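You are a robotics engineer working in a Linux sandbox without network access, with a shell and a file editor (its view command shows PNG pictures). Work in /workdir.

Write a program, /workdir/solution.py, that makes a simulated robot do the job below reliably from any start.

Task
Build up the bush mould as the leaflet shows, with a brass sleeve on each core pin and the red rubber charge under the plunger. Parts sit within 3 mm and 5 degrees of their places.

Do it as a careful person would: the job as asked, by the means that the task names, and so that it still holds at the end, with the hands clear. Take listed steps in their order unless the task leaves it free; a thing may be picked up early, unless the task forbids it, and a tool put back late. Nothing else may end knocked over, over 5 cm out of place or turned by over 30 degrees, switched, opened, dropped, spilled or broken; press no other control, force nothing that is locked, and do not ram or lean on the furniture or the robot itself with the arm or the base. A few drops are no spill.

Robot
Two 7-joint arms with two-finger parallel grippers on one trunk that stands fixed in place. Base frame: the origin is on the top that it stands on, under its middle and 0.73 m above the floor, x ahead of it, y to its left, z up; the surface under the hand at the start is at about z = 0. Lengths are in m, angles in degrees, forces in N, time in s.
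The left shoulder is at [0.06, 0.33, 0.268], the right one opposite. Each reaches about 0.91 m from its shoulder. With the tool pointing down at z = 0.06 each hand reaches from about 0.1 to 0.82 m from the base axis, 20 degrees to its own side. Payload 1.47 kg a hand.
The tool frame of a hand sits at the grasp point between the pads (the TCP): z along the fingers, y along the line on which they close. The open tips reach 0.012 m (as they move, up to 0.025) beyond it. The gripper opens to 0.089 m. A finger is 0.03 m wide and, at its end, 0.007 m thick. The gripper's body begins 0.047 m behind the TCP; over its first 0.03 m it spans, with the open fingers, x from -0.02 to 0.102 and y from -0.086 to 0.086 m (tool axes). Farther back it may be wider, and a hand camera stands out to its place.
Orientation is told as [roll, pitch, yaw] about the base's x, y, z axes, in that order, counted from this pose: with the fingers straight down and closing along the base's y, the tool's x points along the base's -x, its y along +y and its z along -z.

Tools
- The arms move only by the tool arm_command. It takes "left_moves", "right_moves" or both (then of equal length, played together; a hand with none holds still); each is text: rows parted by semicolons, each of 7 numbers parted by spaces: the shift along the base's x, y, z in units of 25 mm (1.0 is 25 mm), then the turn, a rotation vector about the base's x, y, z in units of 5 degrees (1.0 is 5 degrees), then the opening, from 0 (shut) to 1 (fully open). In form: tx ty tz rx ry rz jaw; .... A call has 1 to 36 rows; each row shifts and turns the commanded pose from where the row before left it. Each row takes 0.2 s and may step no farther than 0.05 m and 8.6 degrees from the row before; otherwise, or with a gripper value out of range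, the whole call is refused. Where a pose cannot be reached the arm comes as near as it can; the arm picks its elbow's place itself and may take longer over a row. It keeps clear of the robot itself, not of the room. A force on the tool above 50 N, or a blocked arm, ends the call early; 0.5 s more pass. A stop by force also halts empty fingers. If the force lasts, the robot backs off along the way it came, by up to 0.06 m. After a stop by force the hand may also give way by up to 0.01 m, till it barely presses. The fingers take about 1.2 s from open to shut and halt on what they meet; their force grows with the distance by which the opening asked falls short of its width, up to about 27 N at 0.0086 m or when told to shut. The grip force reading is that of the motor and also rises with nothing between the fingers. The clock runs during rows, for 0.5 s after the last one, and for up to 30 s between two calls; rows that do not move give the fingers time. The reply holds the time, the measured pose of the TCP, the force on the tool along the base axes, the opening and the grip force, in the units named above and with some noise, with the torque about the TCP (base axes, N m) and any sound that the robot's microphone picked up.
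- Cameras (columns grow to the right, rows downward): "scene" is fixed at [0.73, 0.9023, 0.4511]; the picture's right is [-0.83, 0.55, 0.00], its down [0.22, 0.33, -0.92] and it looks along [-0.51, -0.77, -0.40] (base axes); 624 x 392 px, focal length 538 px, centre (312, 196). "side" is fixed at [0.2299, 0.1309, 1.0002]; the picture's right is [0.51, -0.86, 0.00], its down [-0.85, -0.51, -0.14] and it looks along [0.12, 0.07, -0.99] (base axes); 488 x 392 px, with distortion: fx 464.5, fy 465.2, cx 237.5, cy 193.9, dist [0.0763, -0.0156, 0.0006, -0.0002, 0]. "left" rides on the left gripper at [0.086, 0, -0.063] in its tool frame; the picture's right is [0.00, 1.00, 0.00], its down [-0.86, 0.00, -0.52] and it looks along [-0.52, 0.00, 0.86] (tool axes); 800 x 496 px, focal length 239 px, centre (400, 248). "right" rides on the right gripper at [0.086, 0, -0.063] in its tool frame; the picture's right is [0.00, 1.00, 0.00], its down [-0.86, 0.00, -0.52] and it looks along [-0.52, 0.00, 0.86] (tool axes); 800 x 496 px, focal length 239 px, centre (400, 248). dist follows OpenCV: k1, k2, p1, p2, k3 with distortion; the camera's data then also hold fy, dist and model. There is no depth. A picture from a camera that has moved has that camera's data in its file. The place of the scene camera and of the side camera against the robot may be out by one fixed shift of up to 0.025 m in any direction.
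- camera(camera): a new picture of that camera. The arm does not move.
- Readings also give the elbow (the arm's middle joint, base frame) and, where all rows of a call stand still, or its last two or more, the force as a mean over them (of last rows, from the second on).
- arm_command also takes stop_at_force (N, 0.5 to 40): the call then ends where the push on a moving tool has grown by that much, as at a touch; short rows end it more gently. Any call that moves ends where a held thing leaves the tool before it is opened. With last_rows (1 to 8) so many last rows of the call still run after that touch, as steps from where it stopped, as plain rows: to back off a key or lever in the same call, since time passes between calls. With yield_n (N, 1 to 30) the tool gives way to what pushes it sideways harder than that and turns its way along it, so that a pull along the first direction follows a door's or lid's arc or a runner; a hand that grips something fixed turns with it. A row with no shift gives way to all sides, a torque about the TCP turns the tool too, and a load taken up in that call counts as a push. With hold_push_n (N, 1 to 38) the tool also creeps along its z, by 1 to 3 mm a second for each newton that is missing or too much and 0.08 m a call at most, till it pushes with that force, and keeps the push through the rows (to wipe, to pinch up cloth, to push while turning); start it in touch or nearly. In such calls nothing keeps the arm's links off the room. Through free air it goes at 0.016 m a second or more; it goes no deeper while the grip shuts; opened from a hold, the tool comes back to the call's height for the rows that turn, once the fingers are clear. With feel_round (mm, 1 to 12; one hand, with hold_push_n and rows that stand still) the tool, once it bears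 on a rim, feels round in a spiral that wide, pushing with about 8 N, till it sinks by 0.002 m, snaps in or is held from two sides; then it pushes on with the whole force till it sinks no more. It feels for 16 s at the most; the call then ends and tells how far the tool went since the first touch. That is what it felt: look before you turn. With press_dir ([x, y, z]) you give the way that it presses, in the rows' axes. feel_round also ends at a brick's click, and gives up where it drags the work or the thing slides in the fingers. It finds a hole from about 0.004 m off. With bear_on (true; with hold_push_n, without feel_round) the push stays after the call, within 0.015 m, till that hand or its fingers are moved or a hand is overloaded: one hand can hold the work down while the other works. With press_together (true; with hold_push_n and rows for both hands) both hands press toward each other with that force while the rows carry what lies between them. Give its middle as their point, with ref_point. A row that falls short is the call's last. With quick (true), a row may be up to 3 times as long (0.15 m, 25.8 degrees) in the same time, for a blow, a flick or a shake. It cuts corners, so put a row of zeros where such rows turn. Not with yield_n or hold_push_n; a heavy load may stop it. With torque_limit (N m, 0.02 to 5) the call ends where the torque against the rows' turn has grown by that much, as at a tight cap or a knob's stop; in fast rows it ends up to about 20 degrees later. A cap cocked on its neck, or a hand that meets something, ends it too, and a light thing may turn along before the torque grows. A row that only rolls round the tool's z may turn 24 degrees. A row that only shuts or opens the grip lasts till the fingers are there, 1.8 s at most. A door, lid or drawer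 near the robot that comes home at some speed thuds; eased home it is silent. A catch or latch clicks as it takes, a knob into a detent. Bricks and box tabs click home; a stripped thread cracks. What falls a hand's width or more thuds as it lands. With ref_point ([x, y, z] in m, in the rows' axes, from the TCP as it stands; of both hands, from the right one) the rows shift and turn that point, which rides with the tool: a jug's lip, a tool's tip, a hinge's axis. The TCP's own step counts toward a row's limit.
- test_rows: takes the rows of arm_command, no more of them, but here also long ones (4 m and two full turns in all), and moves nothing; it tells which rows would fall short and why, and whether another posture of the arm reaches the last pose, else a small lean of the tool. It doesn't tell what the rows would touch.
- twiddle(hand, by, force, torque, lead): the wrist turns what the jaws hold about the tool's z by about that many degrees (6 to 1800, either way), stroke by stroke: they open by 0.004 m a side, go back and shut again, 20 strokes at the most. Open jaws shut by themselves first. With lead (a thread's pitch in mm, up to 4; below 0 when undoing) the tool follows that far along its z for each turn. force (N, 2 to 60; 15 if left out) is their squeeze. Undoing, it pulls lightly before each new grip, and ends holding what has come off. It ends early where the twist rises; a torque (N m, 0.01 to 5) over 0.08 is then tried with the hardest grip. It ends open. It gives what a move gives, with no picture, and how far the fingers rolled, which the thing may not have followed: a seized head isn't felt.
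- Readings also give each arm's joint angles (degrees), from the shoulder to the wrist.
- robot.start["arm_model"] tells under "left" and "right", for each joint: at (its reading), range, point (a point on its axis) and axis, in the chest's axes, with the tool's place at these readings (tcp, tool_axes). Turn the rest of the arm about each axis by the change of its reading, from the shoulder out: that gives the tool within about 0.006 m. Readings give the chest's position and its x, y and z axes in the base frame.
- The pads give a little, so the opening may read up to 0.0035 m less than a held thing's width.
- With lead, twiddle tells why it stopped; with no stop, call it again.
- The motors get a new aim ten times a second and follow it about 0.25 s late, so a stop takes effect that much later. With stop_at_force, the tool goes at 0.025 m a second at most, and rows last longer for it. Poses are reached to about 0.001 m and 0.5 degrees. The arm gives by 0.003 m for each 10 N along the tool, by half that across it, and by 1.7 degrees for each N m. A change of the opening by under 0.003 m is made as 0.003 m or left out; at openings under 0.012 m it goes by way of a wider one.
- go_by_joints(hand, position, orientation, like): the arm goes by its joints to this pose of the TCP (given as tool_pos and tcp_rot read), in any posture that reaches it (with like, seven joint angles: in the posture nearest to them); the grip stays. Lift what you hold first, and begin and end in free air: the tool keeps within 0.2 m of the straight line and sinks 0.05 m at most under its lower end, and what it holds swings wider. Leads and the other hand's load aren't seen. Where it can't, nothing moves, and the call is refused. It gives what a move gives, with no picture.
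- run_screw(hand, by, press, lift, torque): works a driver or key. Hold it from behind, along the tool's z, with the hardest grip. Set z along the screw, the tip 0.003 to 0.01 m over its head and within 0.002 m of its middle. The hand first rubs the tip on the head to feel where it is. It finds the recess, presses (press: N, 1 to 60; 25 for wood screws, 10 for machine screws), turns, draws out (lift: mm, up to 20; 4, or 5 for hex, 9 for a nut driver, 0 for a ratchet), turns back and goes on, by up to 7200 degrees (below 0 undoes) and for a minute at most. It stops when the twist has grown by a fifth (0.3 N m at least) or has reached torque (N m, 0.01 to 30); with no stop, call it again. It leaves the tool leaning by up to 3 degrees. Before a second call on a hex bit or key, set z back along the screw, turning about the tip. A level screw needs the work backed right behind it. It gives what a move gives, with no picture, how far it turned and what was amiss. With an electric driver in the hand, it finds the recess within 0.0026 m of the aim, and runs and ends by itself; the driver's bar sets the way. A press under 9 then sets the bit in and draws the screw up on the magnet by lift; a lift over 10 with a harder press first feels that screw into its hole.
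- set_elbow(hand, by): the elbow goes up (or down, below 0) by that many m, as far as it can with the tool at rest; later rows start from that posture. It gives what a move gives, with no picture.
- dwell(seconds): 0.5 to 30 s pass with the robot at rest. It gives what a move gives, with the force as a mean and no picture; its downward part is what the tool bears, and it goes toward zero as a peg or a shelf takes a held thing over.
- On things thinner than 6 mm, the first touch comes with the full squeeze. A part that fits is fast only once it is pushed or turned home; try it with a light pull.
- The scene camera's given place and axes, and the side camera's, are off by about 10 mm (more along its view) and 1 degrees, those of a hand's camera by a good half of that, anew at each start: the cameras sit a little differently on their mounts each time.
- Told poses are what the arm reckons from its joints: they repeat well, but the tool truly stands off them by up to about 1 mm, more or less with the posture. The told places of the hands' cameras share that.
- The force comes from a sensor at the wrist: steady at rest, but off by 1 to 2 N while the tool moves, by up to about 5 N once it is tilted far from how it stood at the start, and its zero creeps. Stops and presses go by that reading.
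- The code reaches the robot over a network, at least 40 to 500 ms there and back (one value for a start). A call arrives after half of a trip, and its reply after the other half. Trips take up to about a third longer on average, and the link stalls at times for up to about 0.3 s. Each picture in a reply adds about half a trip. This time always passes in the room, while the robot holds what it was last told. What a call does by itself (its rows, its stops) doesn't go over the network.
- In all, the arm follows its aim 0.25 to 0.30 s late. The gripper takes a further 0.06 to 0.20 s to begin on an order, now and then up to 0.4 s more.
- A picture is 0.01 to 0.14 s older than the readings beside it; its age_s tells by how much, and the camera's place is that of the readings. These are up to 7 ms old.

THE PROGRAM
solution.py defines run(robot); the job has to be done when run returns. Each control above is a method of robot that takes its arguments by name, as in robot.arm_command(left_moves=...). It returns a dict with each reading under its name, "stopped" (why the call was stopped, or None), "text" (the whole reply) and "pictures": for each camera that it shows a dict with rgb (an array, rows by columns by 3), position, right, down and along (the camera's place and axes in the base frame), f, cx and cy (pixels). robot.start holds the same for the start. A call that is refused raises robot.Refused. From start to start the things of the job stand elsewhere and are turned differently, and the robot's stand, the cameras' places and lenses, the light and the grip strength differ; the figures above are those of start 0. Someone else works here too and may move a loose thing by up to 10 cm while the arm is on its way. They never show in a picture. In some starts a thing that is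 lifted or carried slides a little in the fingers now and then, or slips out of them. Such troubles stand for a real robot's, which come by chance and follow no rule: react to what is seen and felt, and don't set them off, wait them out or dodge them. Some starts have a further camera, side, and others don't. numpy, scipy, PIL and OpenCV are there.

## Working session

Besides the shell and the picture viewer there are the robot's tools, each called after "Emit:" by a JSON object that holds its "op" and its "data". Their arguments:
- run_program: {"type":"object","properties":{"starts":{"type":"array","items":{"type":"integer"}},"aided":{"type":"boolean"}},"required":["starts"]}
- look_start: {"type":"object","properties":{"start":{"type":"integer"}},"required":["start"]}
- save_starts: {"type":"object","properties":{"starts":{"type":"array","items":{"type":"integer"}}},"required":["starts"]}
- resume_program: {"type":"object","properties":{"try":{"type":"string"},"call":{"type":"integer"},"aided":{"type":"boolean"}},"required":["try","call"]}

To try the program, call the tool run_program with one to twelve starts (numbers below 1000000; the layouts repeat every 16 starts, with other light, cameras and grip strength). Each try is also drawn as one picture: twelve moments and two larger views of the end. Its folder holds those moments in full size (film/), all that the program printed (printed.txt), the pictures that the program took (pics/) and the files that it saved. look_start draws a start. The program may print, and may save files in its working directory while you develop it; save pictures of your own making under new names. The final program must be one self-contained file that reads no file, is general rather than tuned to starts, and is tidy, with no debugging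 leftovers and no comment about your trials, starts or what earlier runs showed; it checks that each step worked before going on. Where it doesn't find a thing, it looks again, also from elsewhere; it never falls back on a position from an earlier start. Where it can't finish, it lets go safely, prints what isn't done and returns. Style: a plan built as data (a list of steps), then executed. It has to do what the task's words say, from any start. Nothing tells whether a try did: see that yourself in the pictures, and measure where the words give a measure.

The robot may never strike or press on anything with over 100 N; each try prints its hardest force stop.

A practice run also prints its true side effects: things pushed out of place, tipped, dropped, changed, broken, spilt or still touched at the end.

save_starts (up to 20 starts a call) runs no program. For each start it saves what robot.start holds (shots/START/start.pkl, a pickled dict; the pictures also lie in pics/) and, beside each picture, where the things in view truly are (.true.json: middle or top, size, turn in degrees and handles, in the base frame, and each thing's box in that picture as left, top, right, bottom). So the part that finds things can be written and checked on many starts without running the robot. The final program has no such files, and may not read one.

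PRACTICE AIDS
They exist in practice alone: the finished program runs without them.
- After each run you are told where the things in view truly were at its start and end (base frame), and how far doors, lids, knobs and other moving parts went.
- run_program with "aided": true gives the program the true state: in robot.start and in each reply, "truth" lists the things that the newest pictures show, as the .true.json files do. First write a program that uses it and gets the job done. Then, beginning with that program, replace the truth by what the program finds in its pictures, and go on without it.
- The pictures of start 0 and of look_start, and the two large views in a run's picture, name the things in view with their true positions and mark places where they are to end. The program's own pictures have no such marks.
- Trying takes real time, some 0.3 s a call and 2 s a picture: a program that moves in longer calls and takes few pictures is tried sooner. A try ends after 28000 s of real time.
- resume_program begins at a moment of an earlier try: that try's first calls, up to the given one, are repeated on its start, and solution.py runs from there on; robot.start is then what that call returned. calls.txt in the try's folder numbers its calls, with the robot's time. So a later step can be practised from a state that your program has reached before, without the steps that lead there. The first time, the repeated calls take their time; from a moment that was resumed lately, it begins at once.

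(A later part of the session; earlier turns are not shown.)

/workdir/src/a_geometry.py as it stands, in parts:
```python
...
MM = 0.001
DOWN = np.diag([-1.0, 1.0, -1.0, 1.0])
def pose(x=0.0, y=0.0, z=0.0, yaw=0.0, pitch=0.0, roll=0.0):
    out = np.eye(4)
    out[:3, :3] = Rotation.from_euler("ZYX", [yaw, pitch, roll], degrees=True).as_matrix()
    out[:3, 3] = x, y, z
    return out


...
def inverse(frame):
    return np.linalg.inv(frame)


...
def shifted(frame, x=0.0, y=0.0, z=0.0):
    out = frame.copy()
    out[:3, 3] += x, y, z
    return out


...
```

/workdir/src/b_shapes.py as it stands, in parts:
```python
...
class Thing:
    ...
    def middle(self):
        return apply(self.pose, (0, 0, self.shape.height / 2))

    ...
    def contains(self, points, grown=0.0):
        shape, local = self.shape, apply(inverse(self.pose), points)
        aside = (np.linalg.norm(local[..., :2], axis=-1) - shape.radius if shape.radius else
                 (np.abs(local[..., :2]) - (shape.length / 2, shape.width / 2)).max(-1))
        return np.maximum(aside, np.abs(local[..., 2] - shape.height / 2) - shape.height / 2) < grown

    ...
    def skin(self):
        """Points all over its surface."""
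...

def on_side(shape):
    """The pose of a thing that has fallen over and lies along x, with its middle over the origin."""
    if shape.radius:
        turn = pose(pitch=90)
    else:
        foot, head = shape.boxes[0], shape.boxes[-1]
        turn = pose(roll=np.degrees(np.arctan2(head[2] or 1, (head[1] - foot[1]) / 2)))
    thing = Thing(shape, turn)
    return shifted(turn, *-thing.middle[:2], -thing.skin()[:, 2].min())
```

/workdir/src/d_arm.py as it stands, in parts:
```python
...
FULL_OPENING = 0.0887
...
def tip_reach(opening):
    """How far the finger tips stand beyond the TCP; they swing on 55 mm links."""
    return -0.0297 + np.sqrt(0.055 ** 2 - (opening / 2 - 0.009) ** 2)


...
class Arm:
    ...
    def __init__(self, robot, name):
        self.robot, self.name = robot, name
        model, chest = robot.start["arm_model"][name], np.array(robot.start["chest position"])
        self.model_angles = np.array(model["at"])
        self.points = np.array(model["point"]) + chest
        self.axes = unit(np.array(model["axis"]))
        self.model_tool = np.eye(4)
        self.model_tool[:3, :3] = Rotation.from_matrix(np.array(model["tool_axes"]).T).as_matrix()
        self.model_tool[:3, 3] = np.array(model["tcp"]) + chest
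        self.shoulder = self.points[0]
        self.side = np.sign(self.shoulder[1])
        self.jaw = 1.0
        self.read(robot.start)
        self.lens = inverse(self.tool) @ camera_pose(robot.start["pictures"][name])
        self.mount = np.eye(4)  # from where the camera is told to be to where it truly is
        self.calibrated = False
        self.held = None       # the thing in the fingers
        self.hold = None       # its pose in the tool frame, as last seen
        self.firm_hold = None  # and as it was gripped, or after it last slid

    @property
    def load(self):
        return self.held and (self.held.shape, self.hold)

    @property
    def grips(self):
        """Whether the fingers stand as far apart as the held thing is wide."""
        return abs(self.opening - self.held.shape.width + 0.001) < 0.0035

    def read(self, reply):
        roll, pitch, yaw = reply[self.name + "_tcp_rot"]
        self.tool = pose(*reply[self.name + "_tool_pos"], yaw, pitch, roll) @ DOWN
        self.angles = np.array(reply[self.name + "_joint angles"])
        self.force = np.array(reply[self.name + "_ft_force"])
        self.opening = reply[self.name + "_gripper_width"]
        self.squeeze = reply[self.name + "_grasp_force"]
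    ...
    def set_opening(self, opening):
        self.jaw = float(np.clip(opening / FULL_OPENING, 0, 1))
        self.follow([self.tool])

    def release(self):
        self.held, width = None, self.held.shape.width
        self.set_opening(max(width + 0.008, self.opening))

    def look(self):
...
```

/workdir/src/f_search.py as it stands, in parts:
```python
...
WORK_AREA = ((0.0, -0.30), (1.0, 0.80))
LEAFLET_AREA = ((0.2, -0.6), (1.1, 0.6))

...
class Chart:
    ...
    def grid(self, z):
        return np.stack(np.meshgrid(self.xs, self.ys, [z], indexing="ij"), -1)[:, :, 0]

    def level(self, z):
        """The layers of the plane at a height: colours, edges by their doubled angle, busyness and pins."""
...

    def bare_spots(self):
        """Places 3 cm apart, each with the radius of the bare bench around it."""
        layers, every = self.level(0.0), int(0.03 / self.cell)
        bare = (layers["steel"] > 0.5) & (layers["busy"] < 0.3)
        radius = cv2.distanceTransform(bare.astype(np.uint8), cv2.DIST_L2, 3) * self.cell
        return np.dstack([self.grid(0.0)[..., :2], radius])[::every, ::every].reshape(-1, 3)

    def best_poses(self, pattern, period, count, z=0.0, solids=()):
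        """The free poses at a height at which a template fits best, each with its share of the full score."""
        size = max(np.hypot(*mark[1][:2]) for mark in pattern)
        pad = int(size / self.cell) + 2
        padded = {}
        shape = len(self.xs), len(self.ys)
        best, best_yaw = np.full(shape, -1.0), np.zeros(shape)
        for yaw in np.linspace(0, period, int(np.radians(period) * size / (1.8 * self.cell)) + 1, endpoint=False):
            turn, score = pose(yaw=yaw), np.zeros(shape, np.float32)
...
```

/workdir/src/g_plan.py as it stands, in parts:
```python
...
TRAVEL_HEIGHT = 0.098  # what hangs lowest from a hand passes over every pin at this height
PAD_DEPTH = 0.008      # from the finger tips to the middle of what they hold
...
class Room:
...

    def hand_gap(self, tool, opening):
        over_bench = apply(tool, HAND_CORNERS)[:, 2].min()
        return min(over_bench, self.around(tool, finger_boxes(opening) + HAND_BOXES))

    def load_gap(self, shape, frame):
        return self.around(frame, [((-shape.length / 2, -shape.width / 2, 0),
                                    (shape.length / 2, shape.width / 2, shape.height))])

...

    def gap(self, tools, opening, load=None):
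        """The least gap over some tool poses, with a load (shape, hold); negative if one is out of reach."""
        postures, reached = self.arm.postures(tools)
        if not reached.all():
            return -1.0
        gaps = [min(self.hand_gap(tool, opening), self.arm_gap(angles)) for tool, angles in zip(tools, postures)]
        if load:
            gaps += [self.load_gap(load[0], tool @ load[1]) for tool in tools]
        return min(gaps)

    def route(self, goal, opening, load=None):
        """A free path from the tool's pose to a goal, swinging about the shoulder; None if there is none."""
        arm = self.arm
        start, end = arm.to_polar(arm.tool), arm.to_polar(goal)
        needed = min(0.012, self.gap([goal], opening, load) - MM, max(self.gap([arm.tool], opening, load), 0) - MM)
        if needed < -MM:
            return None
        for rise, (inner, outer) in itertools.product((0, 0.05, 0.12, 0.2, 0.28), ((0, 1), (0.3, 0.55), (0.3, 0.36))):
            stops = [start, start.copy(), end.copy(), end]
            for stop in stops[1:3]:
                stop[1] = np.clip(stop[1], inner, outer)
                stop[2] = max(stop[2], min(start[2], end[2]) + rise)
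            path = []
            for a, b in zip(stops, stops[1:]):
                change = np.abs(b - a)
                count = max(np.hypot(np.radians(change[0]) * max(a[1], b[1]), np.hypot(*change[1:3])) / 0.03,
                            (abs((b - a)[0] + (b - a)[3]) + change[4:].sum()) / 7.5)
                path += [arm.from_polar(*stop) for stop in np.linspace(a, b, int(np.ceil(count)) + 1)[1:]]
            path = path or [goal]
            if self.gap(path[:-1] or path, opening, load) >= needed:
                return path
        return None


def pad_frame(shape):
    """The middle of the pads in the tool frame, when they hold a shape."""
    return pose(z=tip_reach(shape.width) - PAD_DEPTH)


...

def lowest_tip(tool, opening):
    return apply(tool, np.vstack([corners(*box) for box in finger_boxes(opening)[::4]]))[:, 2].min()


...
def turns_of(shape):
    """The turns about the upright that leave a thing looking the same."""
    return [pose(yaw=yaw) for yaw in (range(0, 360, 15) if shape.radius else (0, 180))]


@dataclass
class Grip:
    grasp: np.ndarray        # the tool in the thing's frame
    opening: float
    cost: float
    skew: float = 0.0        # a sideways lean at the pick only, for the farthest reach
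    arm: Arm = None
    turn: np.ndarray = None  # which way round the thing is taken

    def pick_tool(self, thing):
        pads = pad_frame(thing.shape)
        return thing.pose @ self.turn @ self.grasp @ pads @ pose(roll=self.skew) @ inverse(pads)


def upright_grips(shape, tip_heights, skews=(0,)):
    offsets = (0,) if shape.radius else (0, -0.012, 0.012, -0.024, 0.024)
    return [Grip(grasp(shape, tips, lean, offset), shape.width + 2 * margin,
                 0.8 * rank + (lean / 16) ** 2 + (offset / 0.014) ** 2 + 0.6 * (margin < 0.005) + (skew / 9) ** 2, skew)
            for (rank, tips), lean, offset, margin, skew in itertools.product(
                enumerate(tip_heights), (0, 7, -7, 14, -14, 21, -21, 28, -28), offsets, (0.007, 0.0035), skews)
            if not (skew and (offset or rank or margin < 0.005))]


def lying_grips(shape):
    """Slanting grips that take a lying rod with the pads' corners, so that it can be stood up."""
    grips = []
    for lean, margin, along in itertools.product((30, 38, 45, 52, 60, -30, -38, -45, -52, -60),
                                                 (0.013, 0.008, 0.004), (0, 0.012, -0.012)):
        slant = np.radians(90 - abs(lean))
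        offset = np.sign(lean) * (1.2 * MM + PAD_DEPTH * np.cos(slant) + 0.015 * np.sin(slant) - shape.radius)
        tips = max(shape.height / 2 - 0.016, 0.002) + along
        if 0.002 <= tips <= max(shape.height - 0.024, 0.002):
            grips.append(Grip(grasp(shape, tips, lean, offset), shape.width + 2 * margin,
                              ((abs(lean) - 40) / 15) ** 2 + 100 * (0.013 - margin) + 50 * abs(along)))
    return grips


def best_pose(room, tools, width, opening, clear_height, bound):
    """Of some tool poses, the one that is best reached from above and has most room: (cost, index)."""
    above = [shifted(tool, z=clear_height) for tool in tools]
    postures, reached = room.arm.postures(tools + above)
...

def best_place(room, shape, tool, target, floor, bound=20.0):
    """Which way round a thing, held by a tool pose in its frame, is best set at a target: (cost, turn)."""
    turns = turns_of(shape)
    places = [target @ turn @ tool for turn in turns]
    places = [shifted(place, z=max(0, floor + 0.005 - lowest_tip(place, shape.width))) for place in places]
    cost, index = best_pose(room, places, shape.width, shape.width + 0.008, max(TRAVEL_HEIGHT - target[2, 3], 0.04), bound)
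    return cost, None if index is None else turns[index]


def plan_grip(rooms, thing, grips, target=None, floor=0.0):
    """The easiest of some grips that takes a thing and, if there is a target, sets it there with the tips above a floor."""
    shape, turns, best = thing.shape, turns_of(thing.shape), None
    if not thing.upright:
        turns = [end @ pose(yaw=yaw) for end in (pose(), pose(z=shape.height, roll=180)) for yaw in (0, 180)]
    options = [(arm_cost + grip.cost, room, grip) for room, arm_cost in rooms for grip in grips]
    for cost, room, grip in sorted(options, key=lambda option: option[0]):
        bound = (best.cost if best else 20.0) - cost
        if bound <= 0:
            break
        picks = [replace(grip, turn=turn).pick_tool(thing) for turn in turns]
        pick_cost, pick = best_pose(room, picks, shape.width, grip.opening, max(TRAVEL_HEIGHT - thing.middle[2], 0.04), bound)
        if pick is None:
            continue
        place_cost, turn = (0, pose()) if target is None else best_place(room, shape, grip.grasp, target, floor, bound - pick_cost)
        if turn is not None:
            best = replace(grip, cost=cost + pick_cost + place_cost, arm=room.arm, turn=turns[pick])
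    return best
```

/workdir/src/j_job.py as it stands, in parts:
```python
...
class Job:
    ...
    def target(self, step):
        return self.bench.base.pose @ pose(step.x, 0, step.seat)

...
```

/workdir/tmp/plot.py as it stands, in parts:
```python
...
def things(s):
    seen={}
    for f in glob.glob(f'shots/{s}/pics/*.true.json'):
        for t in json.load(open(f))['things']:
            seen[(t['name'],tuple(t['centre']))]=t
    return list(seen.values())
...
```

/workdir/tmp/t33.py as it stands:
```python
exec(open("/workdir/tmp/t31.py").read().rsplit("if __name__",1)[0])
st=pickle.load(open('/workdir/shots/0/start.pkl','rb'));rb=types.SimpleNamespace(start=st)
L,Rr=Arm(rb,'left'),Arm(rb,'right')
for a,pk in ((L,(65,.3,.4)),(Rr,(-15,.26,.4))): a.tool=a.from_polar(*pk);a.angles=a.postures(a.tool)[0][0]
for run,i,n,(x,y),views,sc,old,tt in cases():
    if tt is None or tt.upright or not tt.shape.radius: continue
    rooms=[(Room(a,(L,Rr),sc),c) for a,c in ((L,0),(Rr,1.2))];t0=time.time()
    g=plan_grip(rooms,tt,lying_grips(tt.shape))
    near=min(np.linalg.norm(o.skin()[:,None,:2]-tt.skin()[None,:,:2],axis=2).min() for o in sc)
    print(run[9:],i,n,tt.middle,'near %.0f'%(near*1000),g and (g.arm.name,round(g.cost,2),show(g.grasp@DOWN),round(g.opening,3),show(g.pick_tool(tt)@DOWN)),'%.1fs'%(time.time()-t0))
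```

View /workdir/tmp/a.png

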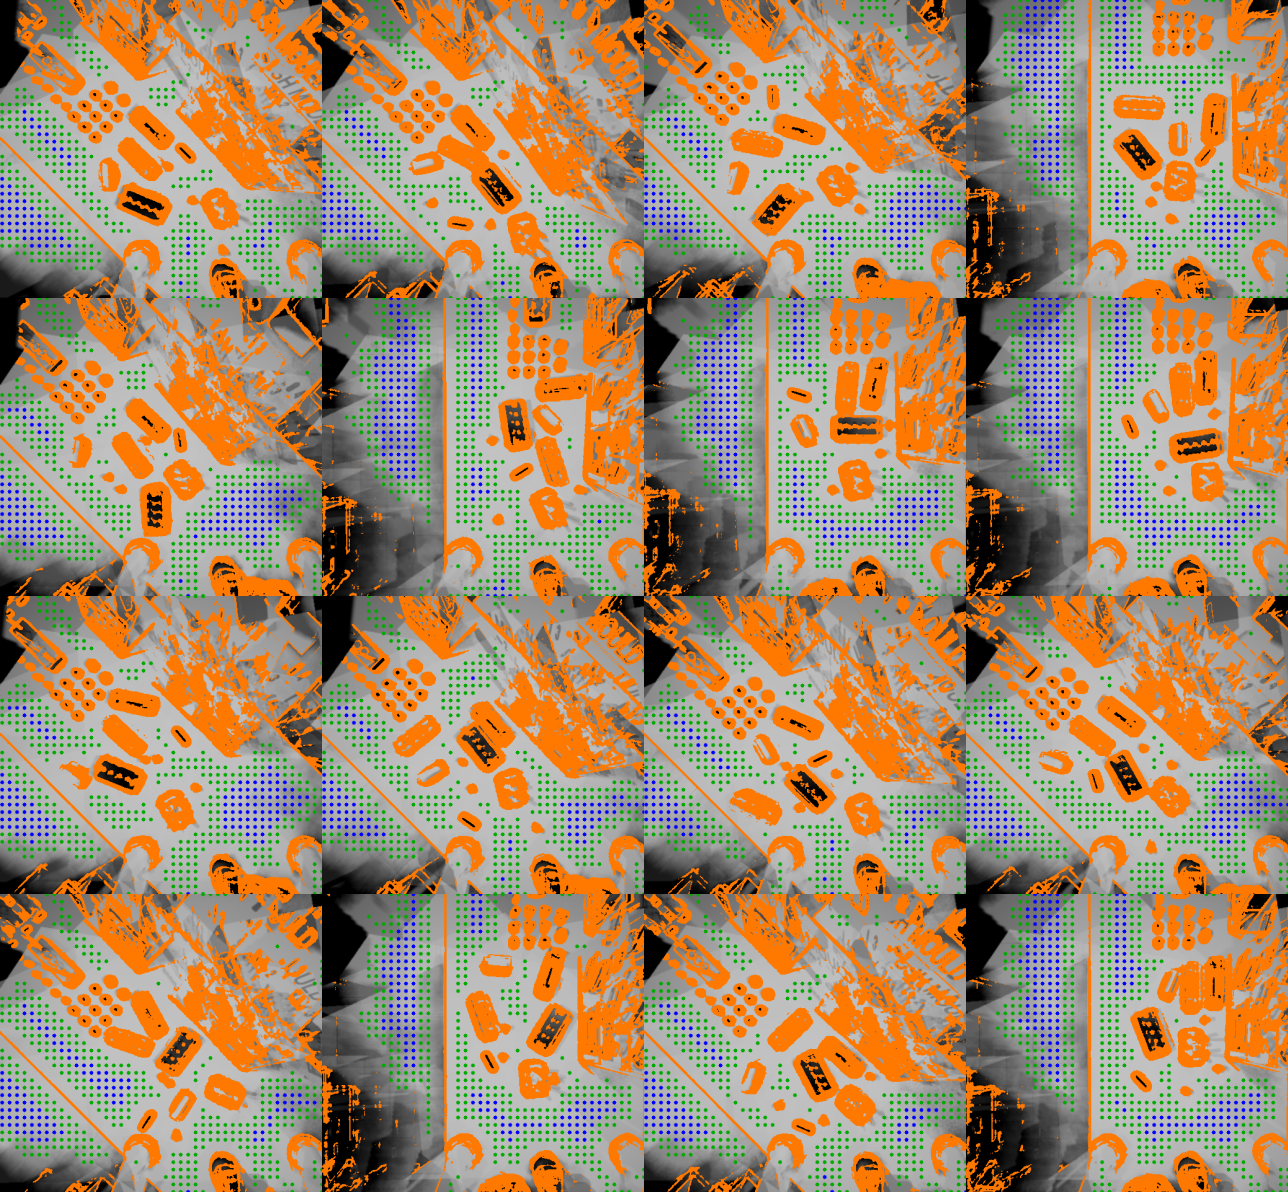

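```bash
cd /workdir && python - <<'E'
p='src/f_search.py';s=open(p).read()
a=s.index('    def bare_spots');b=s.index('    def best_poses(')
s=s[:a]+'''    def bare_spots(self, things):
        """Places of the bench around some things, each with the radius that is bare but for those things."""
        layers, every = self.level(0.0), int(0.02 / self.cell)
        taken = np.any([thing.contains(self.grid(0.0), 0.02) for thing in things], 0)
        bare = taken | (layers["steel"] > 0.5) & (layers["busy"] < 0.3)
        radius = cv2.distanceTransform(bare.astype(np.uint8), cv2.DIST_L2, 3) * self.cell
        regions = cv2.connectedComponents((radius > 0.02).astype(np.uint8))[1]
        radius[regions != np.bincount(regions[taken & (regions > 0)], minlength=1).argmax()] = 0
        return np.dstack([self.grid(0.0)[..., :2], radius])[::every, ::every].reshape(-1, 3)

'''+s[b:]
s=s.replace('''LEAFLET_AREA =''','''REACHED_AREA = ((-0.1, -0.8), (1.0, 0.9))
LEAFLET_AREA =''')
open(p,'w').write(s)

p='src/b_shapes.py';s=open(p).read()
s=s.replace('''    @property
    def top(self):
        return self.skin()[:, 2].max()
''','''    @property
    def bottom(self):
        return self.skin()[:, 2].min()

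    @property
    def top(self):
        return self.skin()[:, 2].max()
''')
a=s.index('def on_side')
s=s[:a]+'''def settled(shape, turn):
    """A thing's pose when it is turned so and rests on the level, with its middle over the origin."""
    thing = Thing(shape, turn)
    return shifted(turn, *-thing.middle[:2], -thing.bottom)


def on_side(shape):
    """The pose of a thing that has fallen over and lies along x."""
    if shape.radius:
        return settled(shape, pose(pitch=90))
    foot, head = shape.boxes[0], shape.boxes[-1]
    return settled(shape, pose(roll=np.degrees(np.arctan2(head[2] or 1, (head[1] - foot[1]) / 2))))


'''
open(p,'w').write(s)

p='src/d_arm.py';s=open(p).read()
s=s.replace('''        self.hold = None       # its pose''','''        self.width = 0.0       # its width between them
        self.hold = None       # its pose''')
s=s.replace('''    @property
    def load(self):
        return self.held and (self.held.shape, self.hold)
''','''    @property
    def load(self):
        """The held thing where it now is."""
        return self.held and Thing(self.held.shape, self.tool @ self.hold)
''')
s=s.replace("abs(self.opening - self.held.shape.width + 0.001)","abs(self.opening - self.width + 0.001)")
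s=s.replace('''        self.held, width = None, self.held.shape.width
        self.set_opening(max(width + 0.008, self.opening))
''','''        self.held = None
        self.set_opening(max(self.width + 0.008, self.opening))
''')
open(p,'w').write(s)

p='src/g_plan.py';s=open(p).read()
s=s.replace('''    def load_gap(self, shape, frame):
''','''    def load_gap(self, shape, frame):
''')
s=s.replace('''    def gap(self, tools, opening, load=None):
        """The least gap over some tool poses, with a load (shape, hold); negative if one is out of reach."""
''','''    def gap(self, tools, opening):
        """The least gap around the arm and its load over some tool poses; negative if one is out of reach."""
''')
s=s.replace('''        if load:
            gaps += [self.load_gap(load[0], tool @ load[1]) for tool in tools]
''','''        if self.arm.held:
            gaps += [self.load_gap(self.arm.held.shape, tool @ self.arm.hold) for tool in tools]
''')
s=s.replace('def route(self, goal, opening, load=None)','def route(self, goal, opening)').replace(', opening, load)',', opening)')
a=s.index('def pad_frame');b=s.index('def lowest_tip')
s=s[:a]+'''def pad_frame(width):
    """The middle of the pads in the tool frame, when they hold something so wide."""
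    return pose(z=tip_reach(width) - PAD_DEPTH)


def pads_over_tips(slant):
    """How high the middle of the pads is over their lowest corner when the tool slants."""
    return PAD_DEPTH * np.cos(np.radians(slant)) + 0.015 * abs(np.sin(np.radians(slant)))


'''+s[b:]
a=s.index('@dataclass\nclass Grip');b=s.index('def best_pose')
s=s[:a]+'''@dataclass
class Grip:
    pads: np.ndarray         # the middle of the pads in the thing's frame, with the tool's axes
    width: float
    margin: float            # the room on each side as the fingers come down
    cost: float
    skew: float = 0.0        # a sideways lean at the pick only, for the farthest reach
    arm: Arm = None
    turn: np.ndarray = None  # which way round the thing is taken

    @property
    def opening(self):
        return min(self.width + 2 * self.margin, FULL_OPENING)

    @property
    def tool(self):
        return self.pads @ inverse(pad_frame(self.width))

    def pick_tool(self, thing):
        return thing.pose @ self.turn @ self.pads @ pose(roll=self.skew) @ inverse(pad_frame(self.width))

    def hold(self, thing, tool):
        """The thing's pose in the tool frame once the fingers have shut at a pose and drawn it between them."""
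        off = inverse(thing.pose @ self.turn @ self.pads) @ tool @ pad_frame(self.width)
        pitch = np.degrees(np.arctan2(off[0, 2], off[2, 2]))
        return pad_frame(self.width) @ inverse(self.pads @ pose(off[0, 3], 0, off[2, 3], pitch=pitch))


def upright_grips(shape, tip_heights, skews=(0,)):
    offsets = (0,) if shape.radius else (0, -0.012, 0.012, -0.024, 0.024)
    return [Grip(pose(offset, 0, tips + pads_over_tips(lean), pitch=lean) @ DOWN, shape.width, margin,
                 0.8 * rank + (lean / 16) ** 2 + (offset / 0.014) ** 2 + 0.6 * (margin < 0.005) + (skew / 9) ** 2, skew)
            for (rank, tips), lean, offset, margin, skew in itertools.product(
                enumerate(tip_heights), (0, 7, -7, 14, -14, 21, -21, 28, -28), offsets, (0.007, 0.0035), skews)
            if not (skew and (offset or rank or margin < 0.005))]


def lying_grips(shape):
    """Grips for a lying rod: slanting ones that let it be stood up, and others that only get it out of a corner."""
    grips = []
    for margin, side in itertools.product((0.013, 0.008, 0.004), (1, -1)):
        cost = 100 * (0.013 - margin)
        for lean, along in itertools.product((30, 38, 45, 52, 60, 75, 90), (0, 0.012, -0.012)):
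            over = 1.2 * MM + pads_over_tips(90 - lean) - shape.radius
            tips = max(shape.height / 2 - 0.016, 0.002) + along
            if 0.002 <= tips <= max(shape.height - 0.024, 0.002):
                grips.append(Grip(pose(side * over, 0, tips + pads_over_tips(lean), pitch=side * lean) @ DOWN,
                                  shape.width, margin, cost + min(abs(lean - 40) / 15, 2.5) ** 2 + 50 * abs(along)))
        for aside in (0, 0.006, 0.012):
            ends = pose(shape.radius - 1.2 * MM - PAD_DEPTH, side * aside, shape.height / 2, pitch=90) @ pose(yaw=90)
            grips.append(Grip(ends, shape.height, margin, cost + 6 + 100 * aside))
    return grips


'''+s[b:]
a=s.index('def best_place')
s=s[:a]+'''def best_place(room, shape, tool, target, floor, bound=20.0):
    """Which way round a thing, held by a tool pose in its frame, is best set at a target: (cost, turn)."""
    turns = turns_of(shape)
    places = [target @ turn @ tool for turn in turns]
    places = [shifted(place, z=max(0, floor + 0.005 - lowest_tip(place, shape.width))) for place in places]
    cost, index = best_pose(room, places, shape.width, shape.width + 0.008, max(TRAVEL_HEIGHT - target[2, 3], 0.04), bound)
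    return cost, None if index is None else turns[index]


def plan_grip(rooms, thing, grips, target=None, floor=0.0):
    """The easiest of some grips that takes a thing and, if there is a target, sets it there with the tips above a floor."""
    shape, turns, best = thing.shape, turns_of(thing.shape), None
    if not thing.upright:
        turns = [end @ pose(yaw=yaw) for end in (pose(), pose(z=shape.height, roll=180)) for yaw in (0, 180)]
    options = [(arm_cost + grip.cost, room, grip) for room, arm_cost in rooms for grip in grips]
    for cost, room, grip in sorted(options, key=lambda option: option[0]):
        bound = (best.cost if best else 20.0) - cost
        if bound <= 0:
            break
        picks = [replace(grip, turn=turn).pick_tool(thing) for turn in turns]
        pick_cost, pick = best_pose(room, picks, grip.width, grip.opening, max(TRAVEL_HEIGHT - thing.bottom, 0.04), bound)
        if pick is None:
            continue
        place_cost, turn = (0, pose()) if target is None else best_place(room, shape, grip.tool, target, floor, bound - pick_cost)
        if turn is not None:
            best = replace(grip, cost=cost + pick_cost + place_cost, arm=room.arm, turn=turns[pick])
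    return best


'''
open(p,'w').write(s)
E
sed -i 's/show(g.grasp@DOWN)/show(g.pads@DOWN),g.width/' tmp/t33.py && python tmp/t33.py 2>&1 | grep -v -i warn | cut -c1-190
```

```text
2 25 guide pin [0.279 0.224 0.007] near 6 ('left', np.float64(1.24), '(9.7 0.0 20.7 | 0.0 52.0 0.0)', 0.014, 0.04, '(278.4 224.0 30.3 | 177.0 -38.0 0.0)') 0.4s
2 32 brass sleeve [0.155 0.29  0.007] near 69 None 0.9s
2 46 brass sleeve [0.233 0.405 0.035] near 1 ('left', np.float64(2.79), '(9.9 0.0 17.5 | 0.0 38.0 0.0)', 0.016, 0.042, '(251.4 408.2 55.6 | -170.0 -52.0 0.0)') 0.5s
2 53 guide pin [-0.081  0.219  0.007] near 280 ('left', np.float64(1.78), '(8.6 0.0 33.0 | 0.0 60.0 0.0)', 0.014, 0.04, '(-90.1 222.1 30.6 | -19.0 -30.0 0.0)') 0.4s
2 67 brass sleeve [0.371 0.454 0.007] near 44 ('left', np.float64(0.34), '(-9.9 0.0 17.5 | 0.0 -38.0 0.0)', 0.016, 0.042, '(386.7 443.8 27.6 | -33.0 52.0 0.0)') 0.1s
4 18 core pin [0.268 0.209 0.005] near 1 ('left', np.float64(1.27), '(-12.5 0.0 33.8 | 0.0 -45.0 0.0)', 0.01, 0.036, '(254.0 189.0 29.6 | -125.0 45.0 0.0)') 0.3s
4 31 brass sleeve [0.33  0.58  0.007] near 90 ('left', np.float64(0.7), '(8.7 0.0 18.7 | 0.0 52.0 0.0)', 0.016, 0.042, '(341.1 592.7 29.4 | -131.0 -38.0 0.0)') 0.1s
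4 38 core pin [0.33  0.199 0.005] near 1 None 1.8s
4 59 core pin [0.254 0.286 0.033] near 0 ('left', np.float64(2.52), '(12.9 0.0 21.0 | 0.0 38.0 0.0)', 0.01, 0.036, '(267.0 286.5 56.5 | -178.0 -52.0 0.0)') 0.9s
6 32 brass sleeve [ 0.689 -0.094  0.007] near 17 ('left', np.float64(0.35), '(-9.5 0.0 18.3 | 0.0 -45.0 0.0)', 0.016, 0.042, '(687.7 -76.1 28.7 | 94.0 45.0 0.0)') 0.1s
6 39 core pin [ 0.526 -0.002  0.005] near 0 ('right', np.float64(3.5), '(-12.5 0.0 33.8 | 0.0 -45.0 0.0)', 0.01, 0.018, '(503.5 7.5 29.6 | 157.0 45.0 0.0)') 1.0s
6 46 brass sleeve [ 0.516 -0.02   0.007] near 9 ('left', np.float64(8.91), '(-1.2 -12.0 12.5 | -90.0 0.0 90.0)', 0.025, 0.033, '(505.5 -14.2 25.4 | 151.0 0.0 0.0)') 1.1s
6 53 guide pin [0.508 0.129 0.007] near 21 ('left', np.float64(1.22), '(-10.9 0.0 31.5 | 0.0 -38.0 0.0)', 0.014, 0.022, '(501.8 117.4 28.6 | -118.0 52.0 0.0)') 0.4s
6 60 core pin [0.584 0.066 0.033] near 0 ('left', np.float64(2.68), '(12.5 0.0 21.8 | 0.0 45.0 0.0)', 0.01, 0.036, '(575.9 75.4 57.6 | -49.0 -45.0 0.0)') 1.0s
6 67 brass sleeve [0.295 0.096 0.007] near 6 ('right', np.float64(3.75), '(7.6 0.0 19.0 | 0.0 60.0 0.0)', 0.016, 0.042, '(282.3 104.2 29.6 | -33.0 -30.0 0.0)') 0.5s
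```

```bash
cd /workdir && python - <<'E'
import cv2,numpy as np,glob
ims=[cv2.resize(cv2.imread(f'shots/{s}/pics/000_scene.png'),(624,392)) for s in (0,3,5,10)]
cv2.imwrite('tmp/a.png',np.vstack([np.hstack(ims[:2]),np.hstack(ims[2:])]))
E
```

```text
(no output)
```

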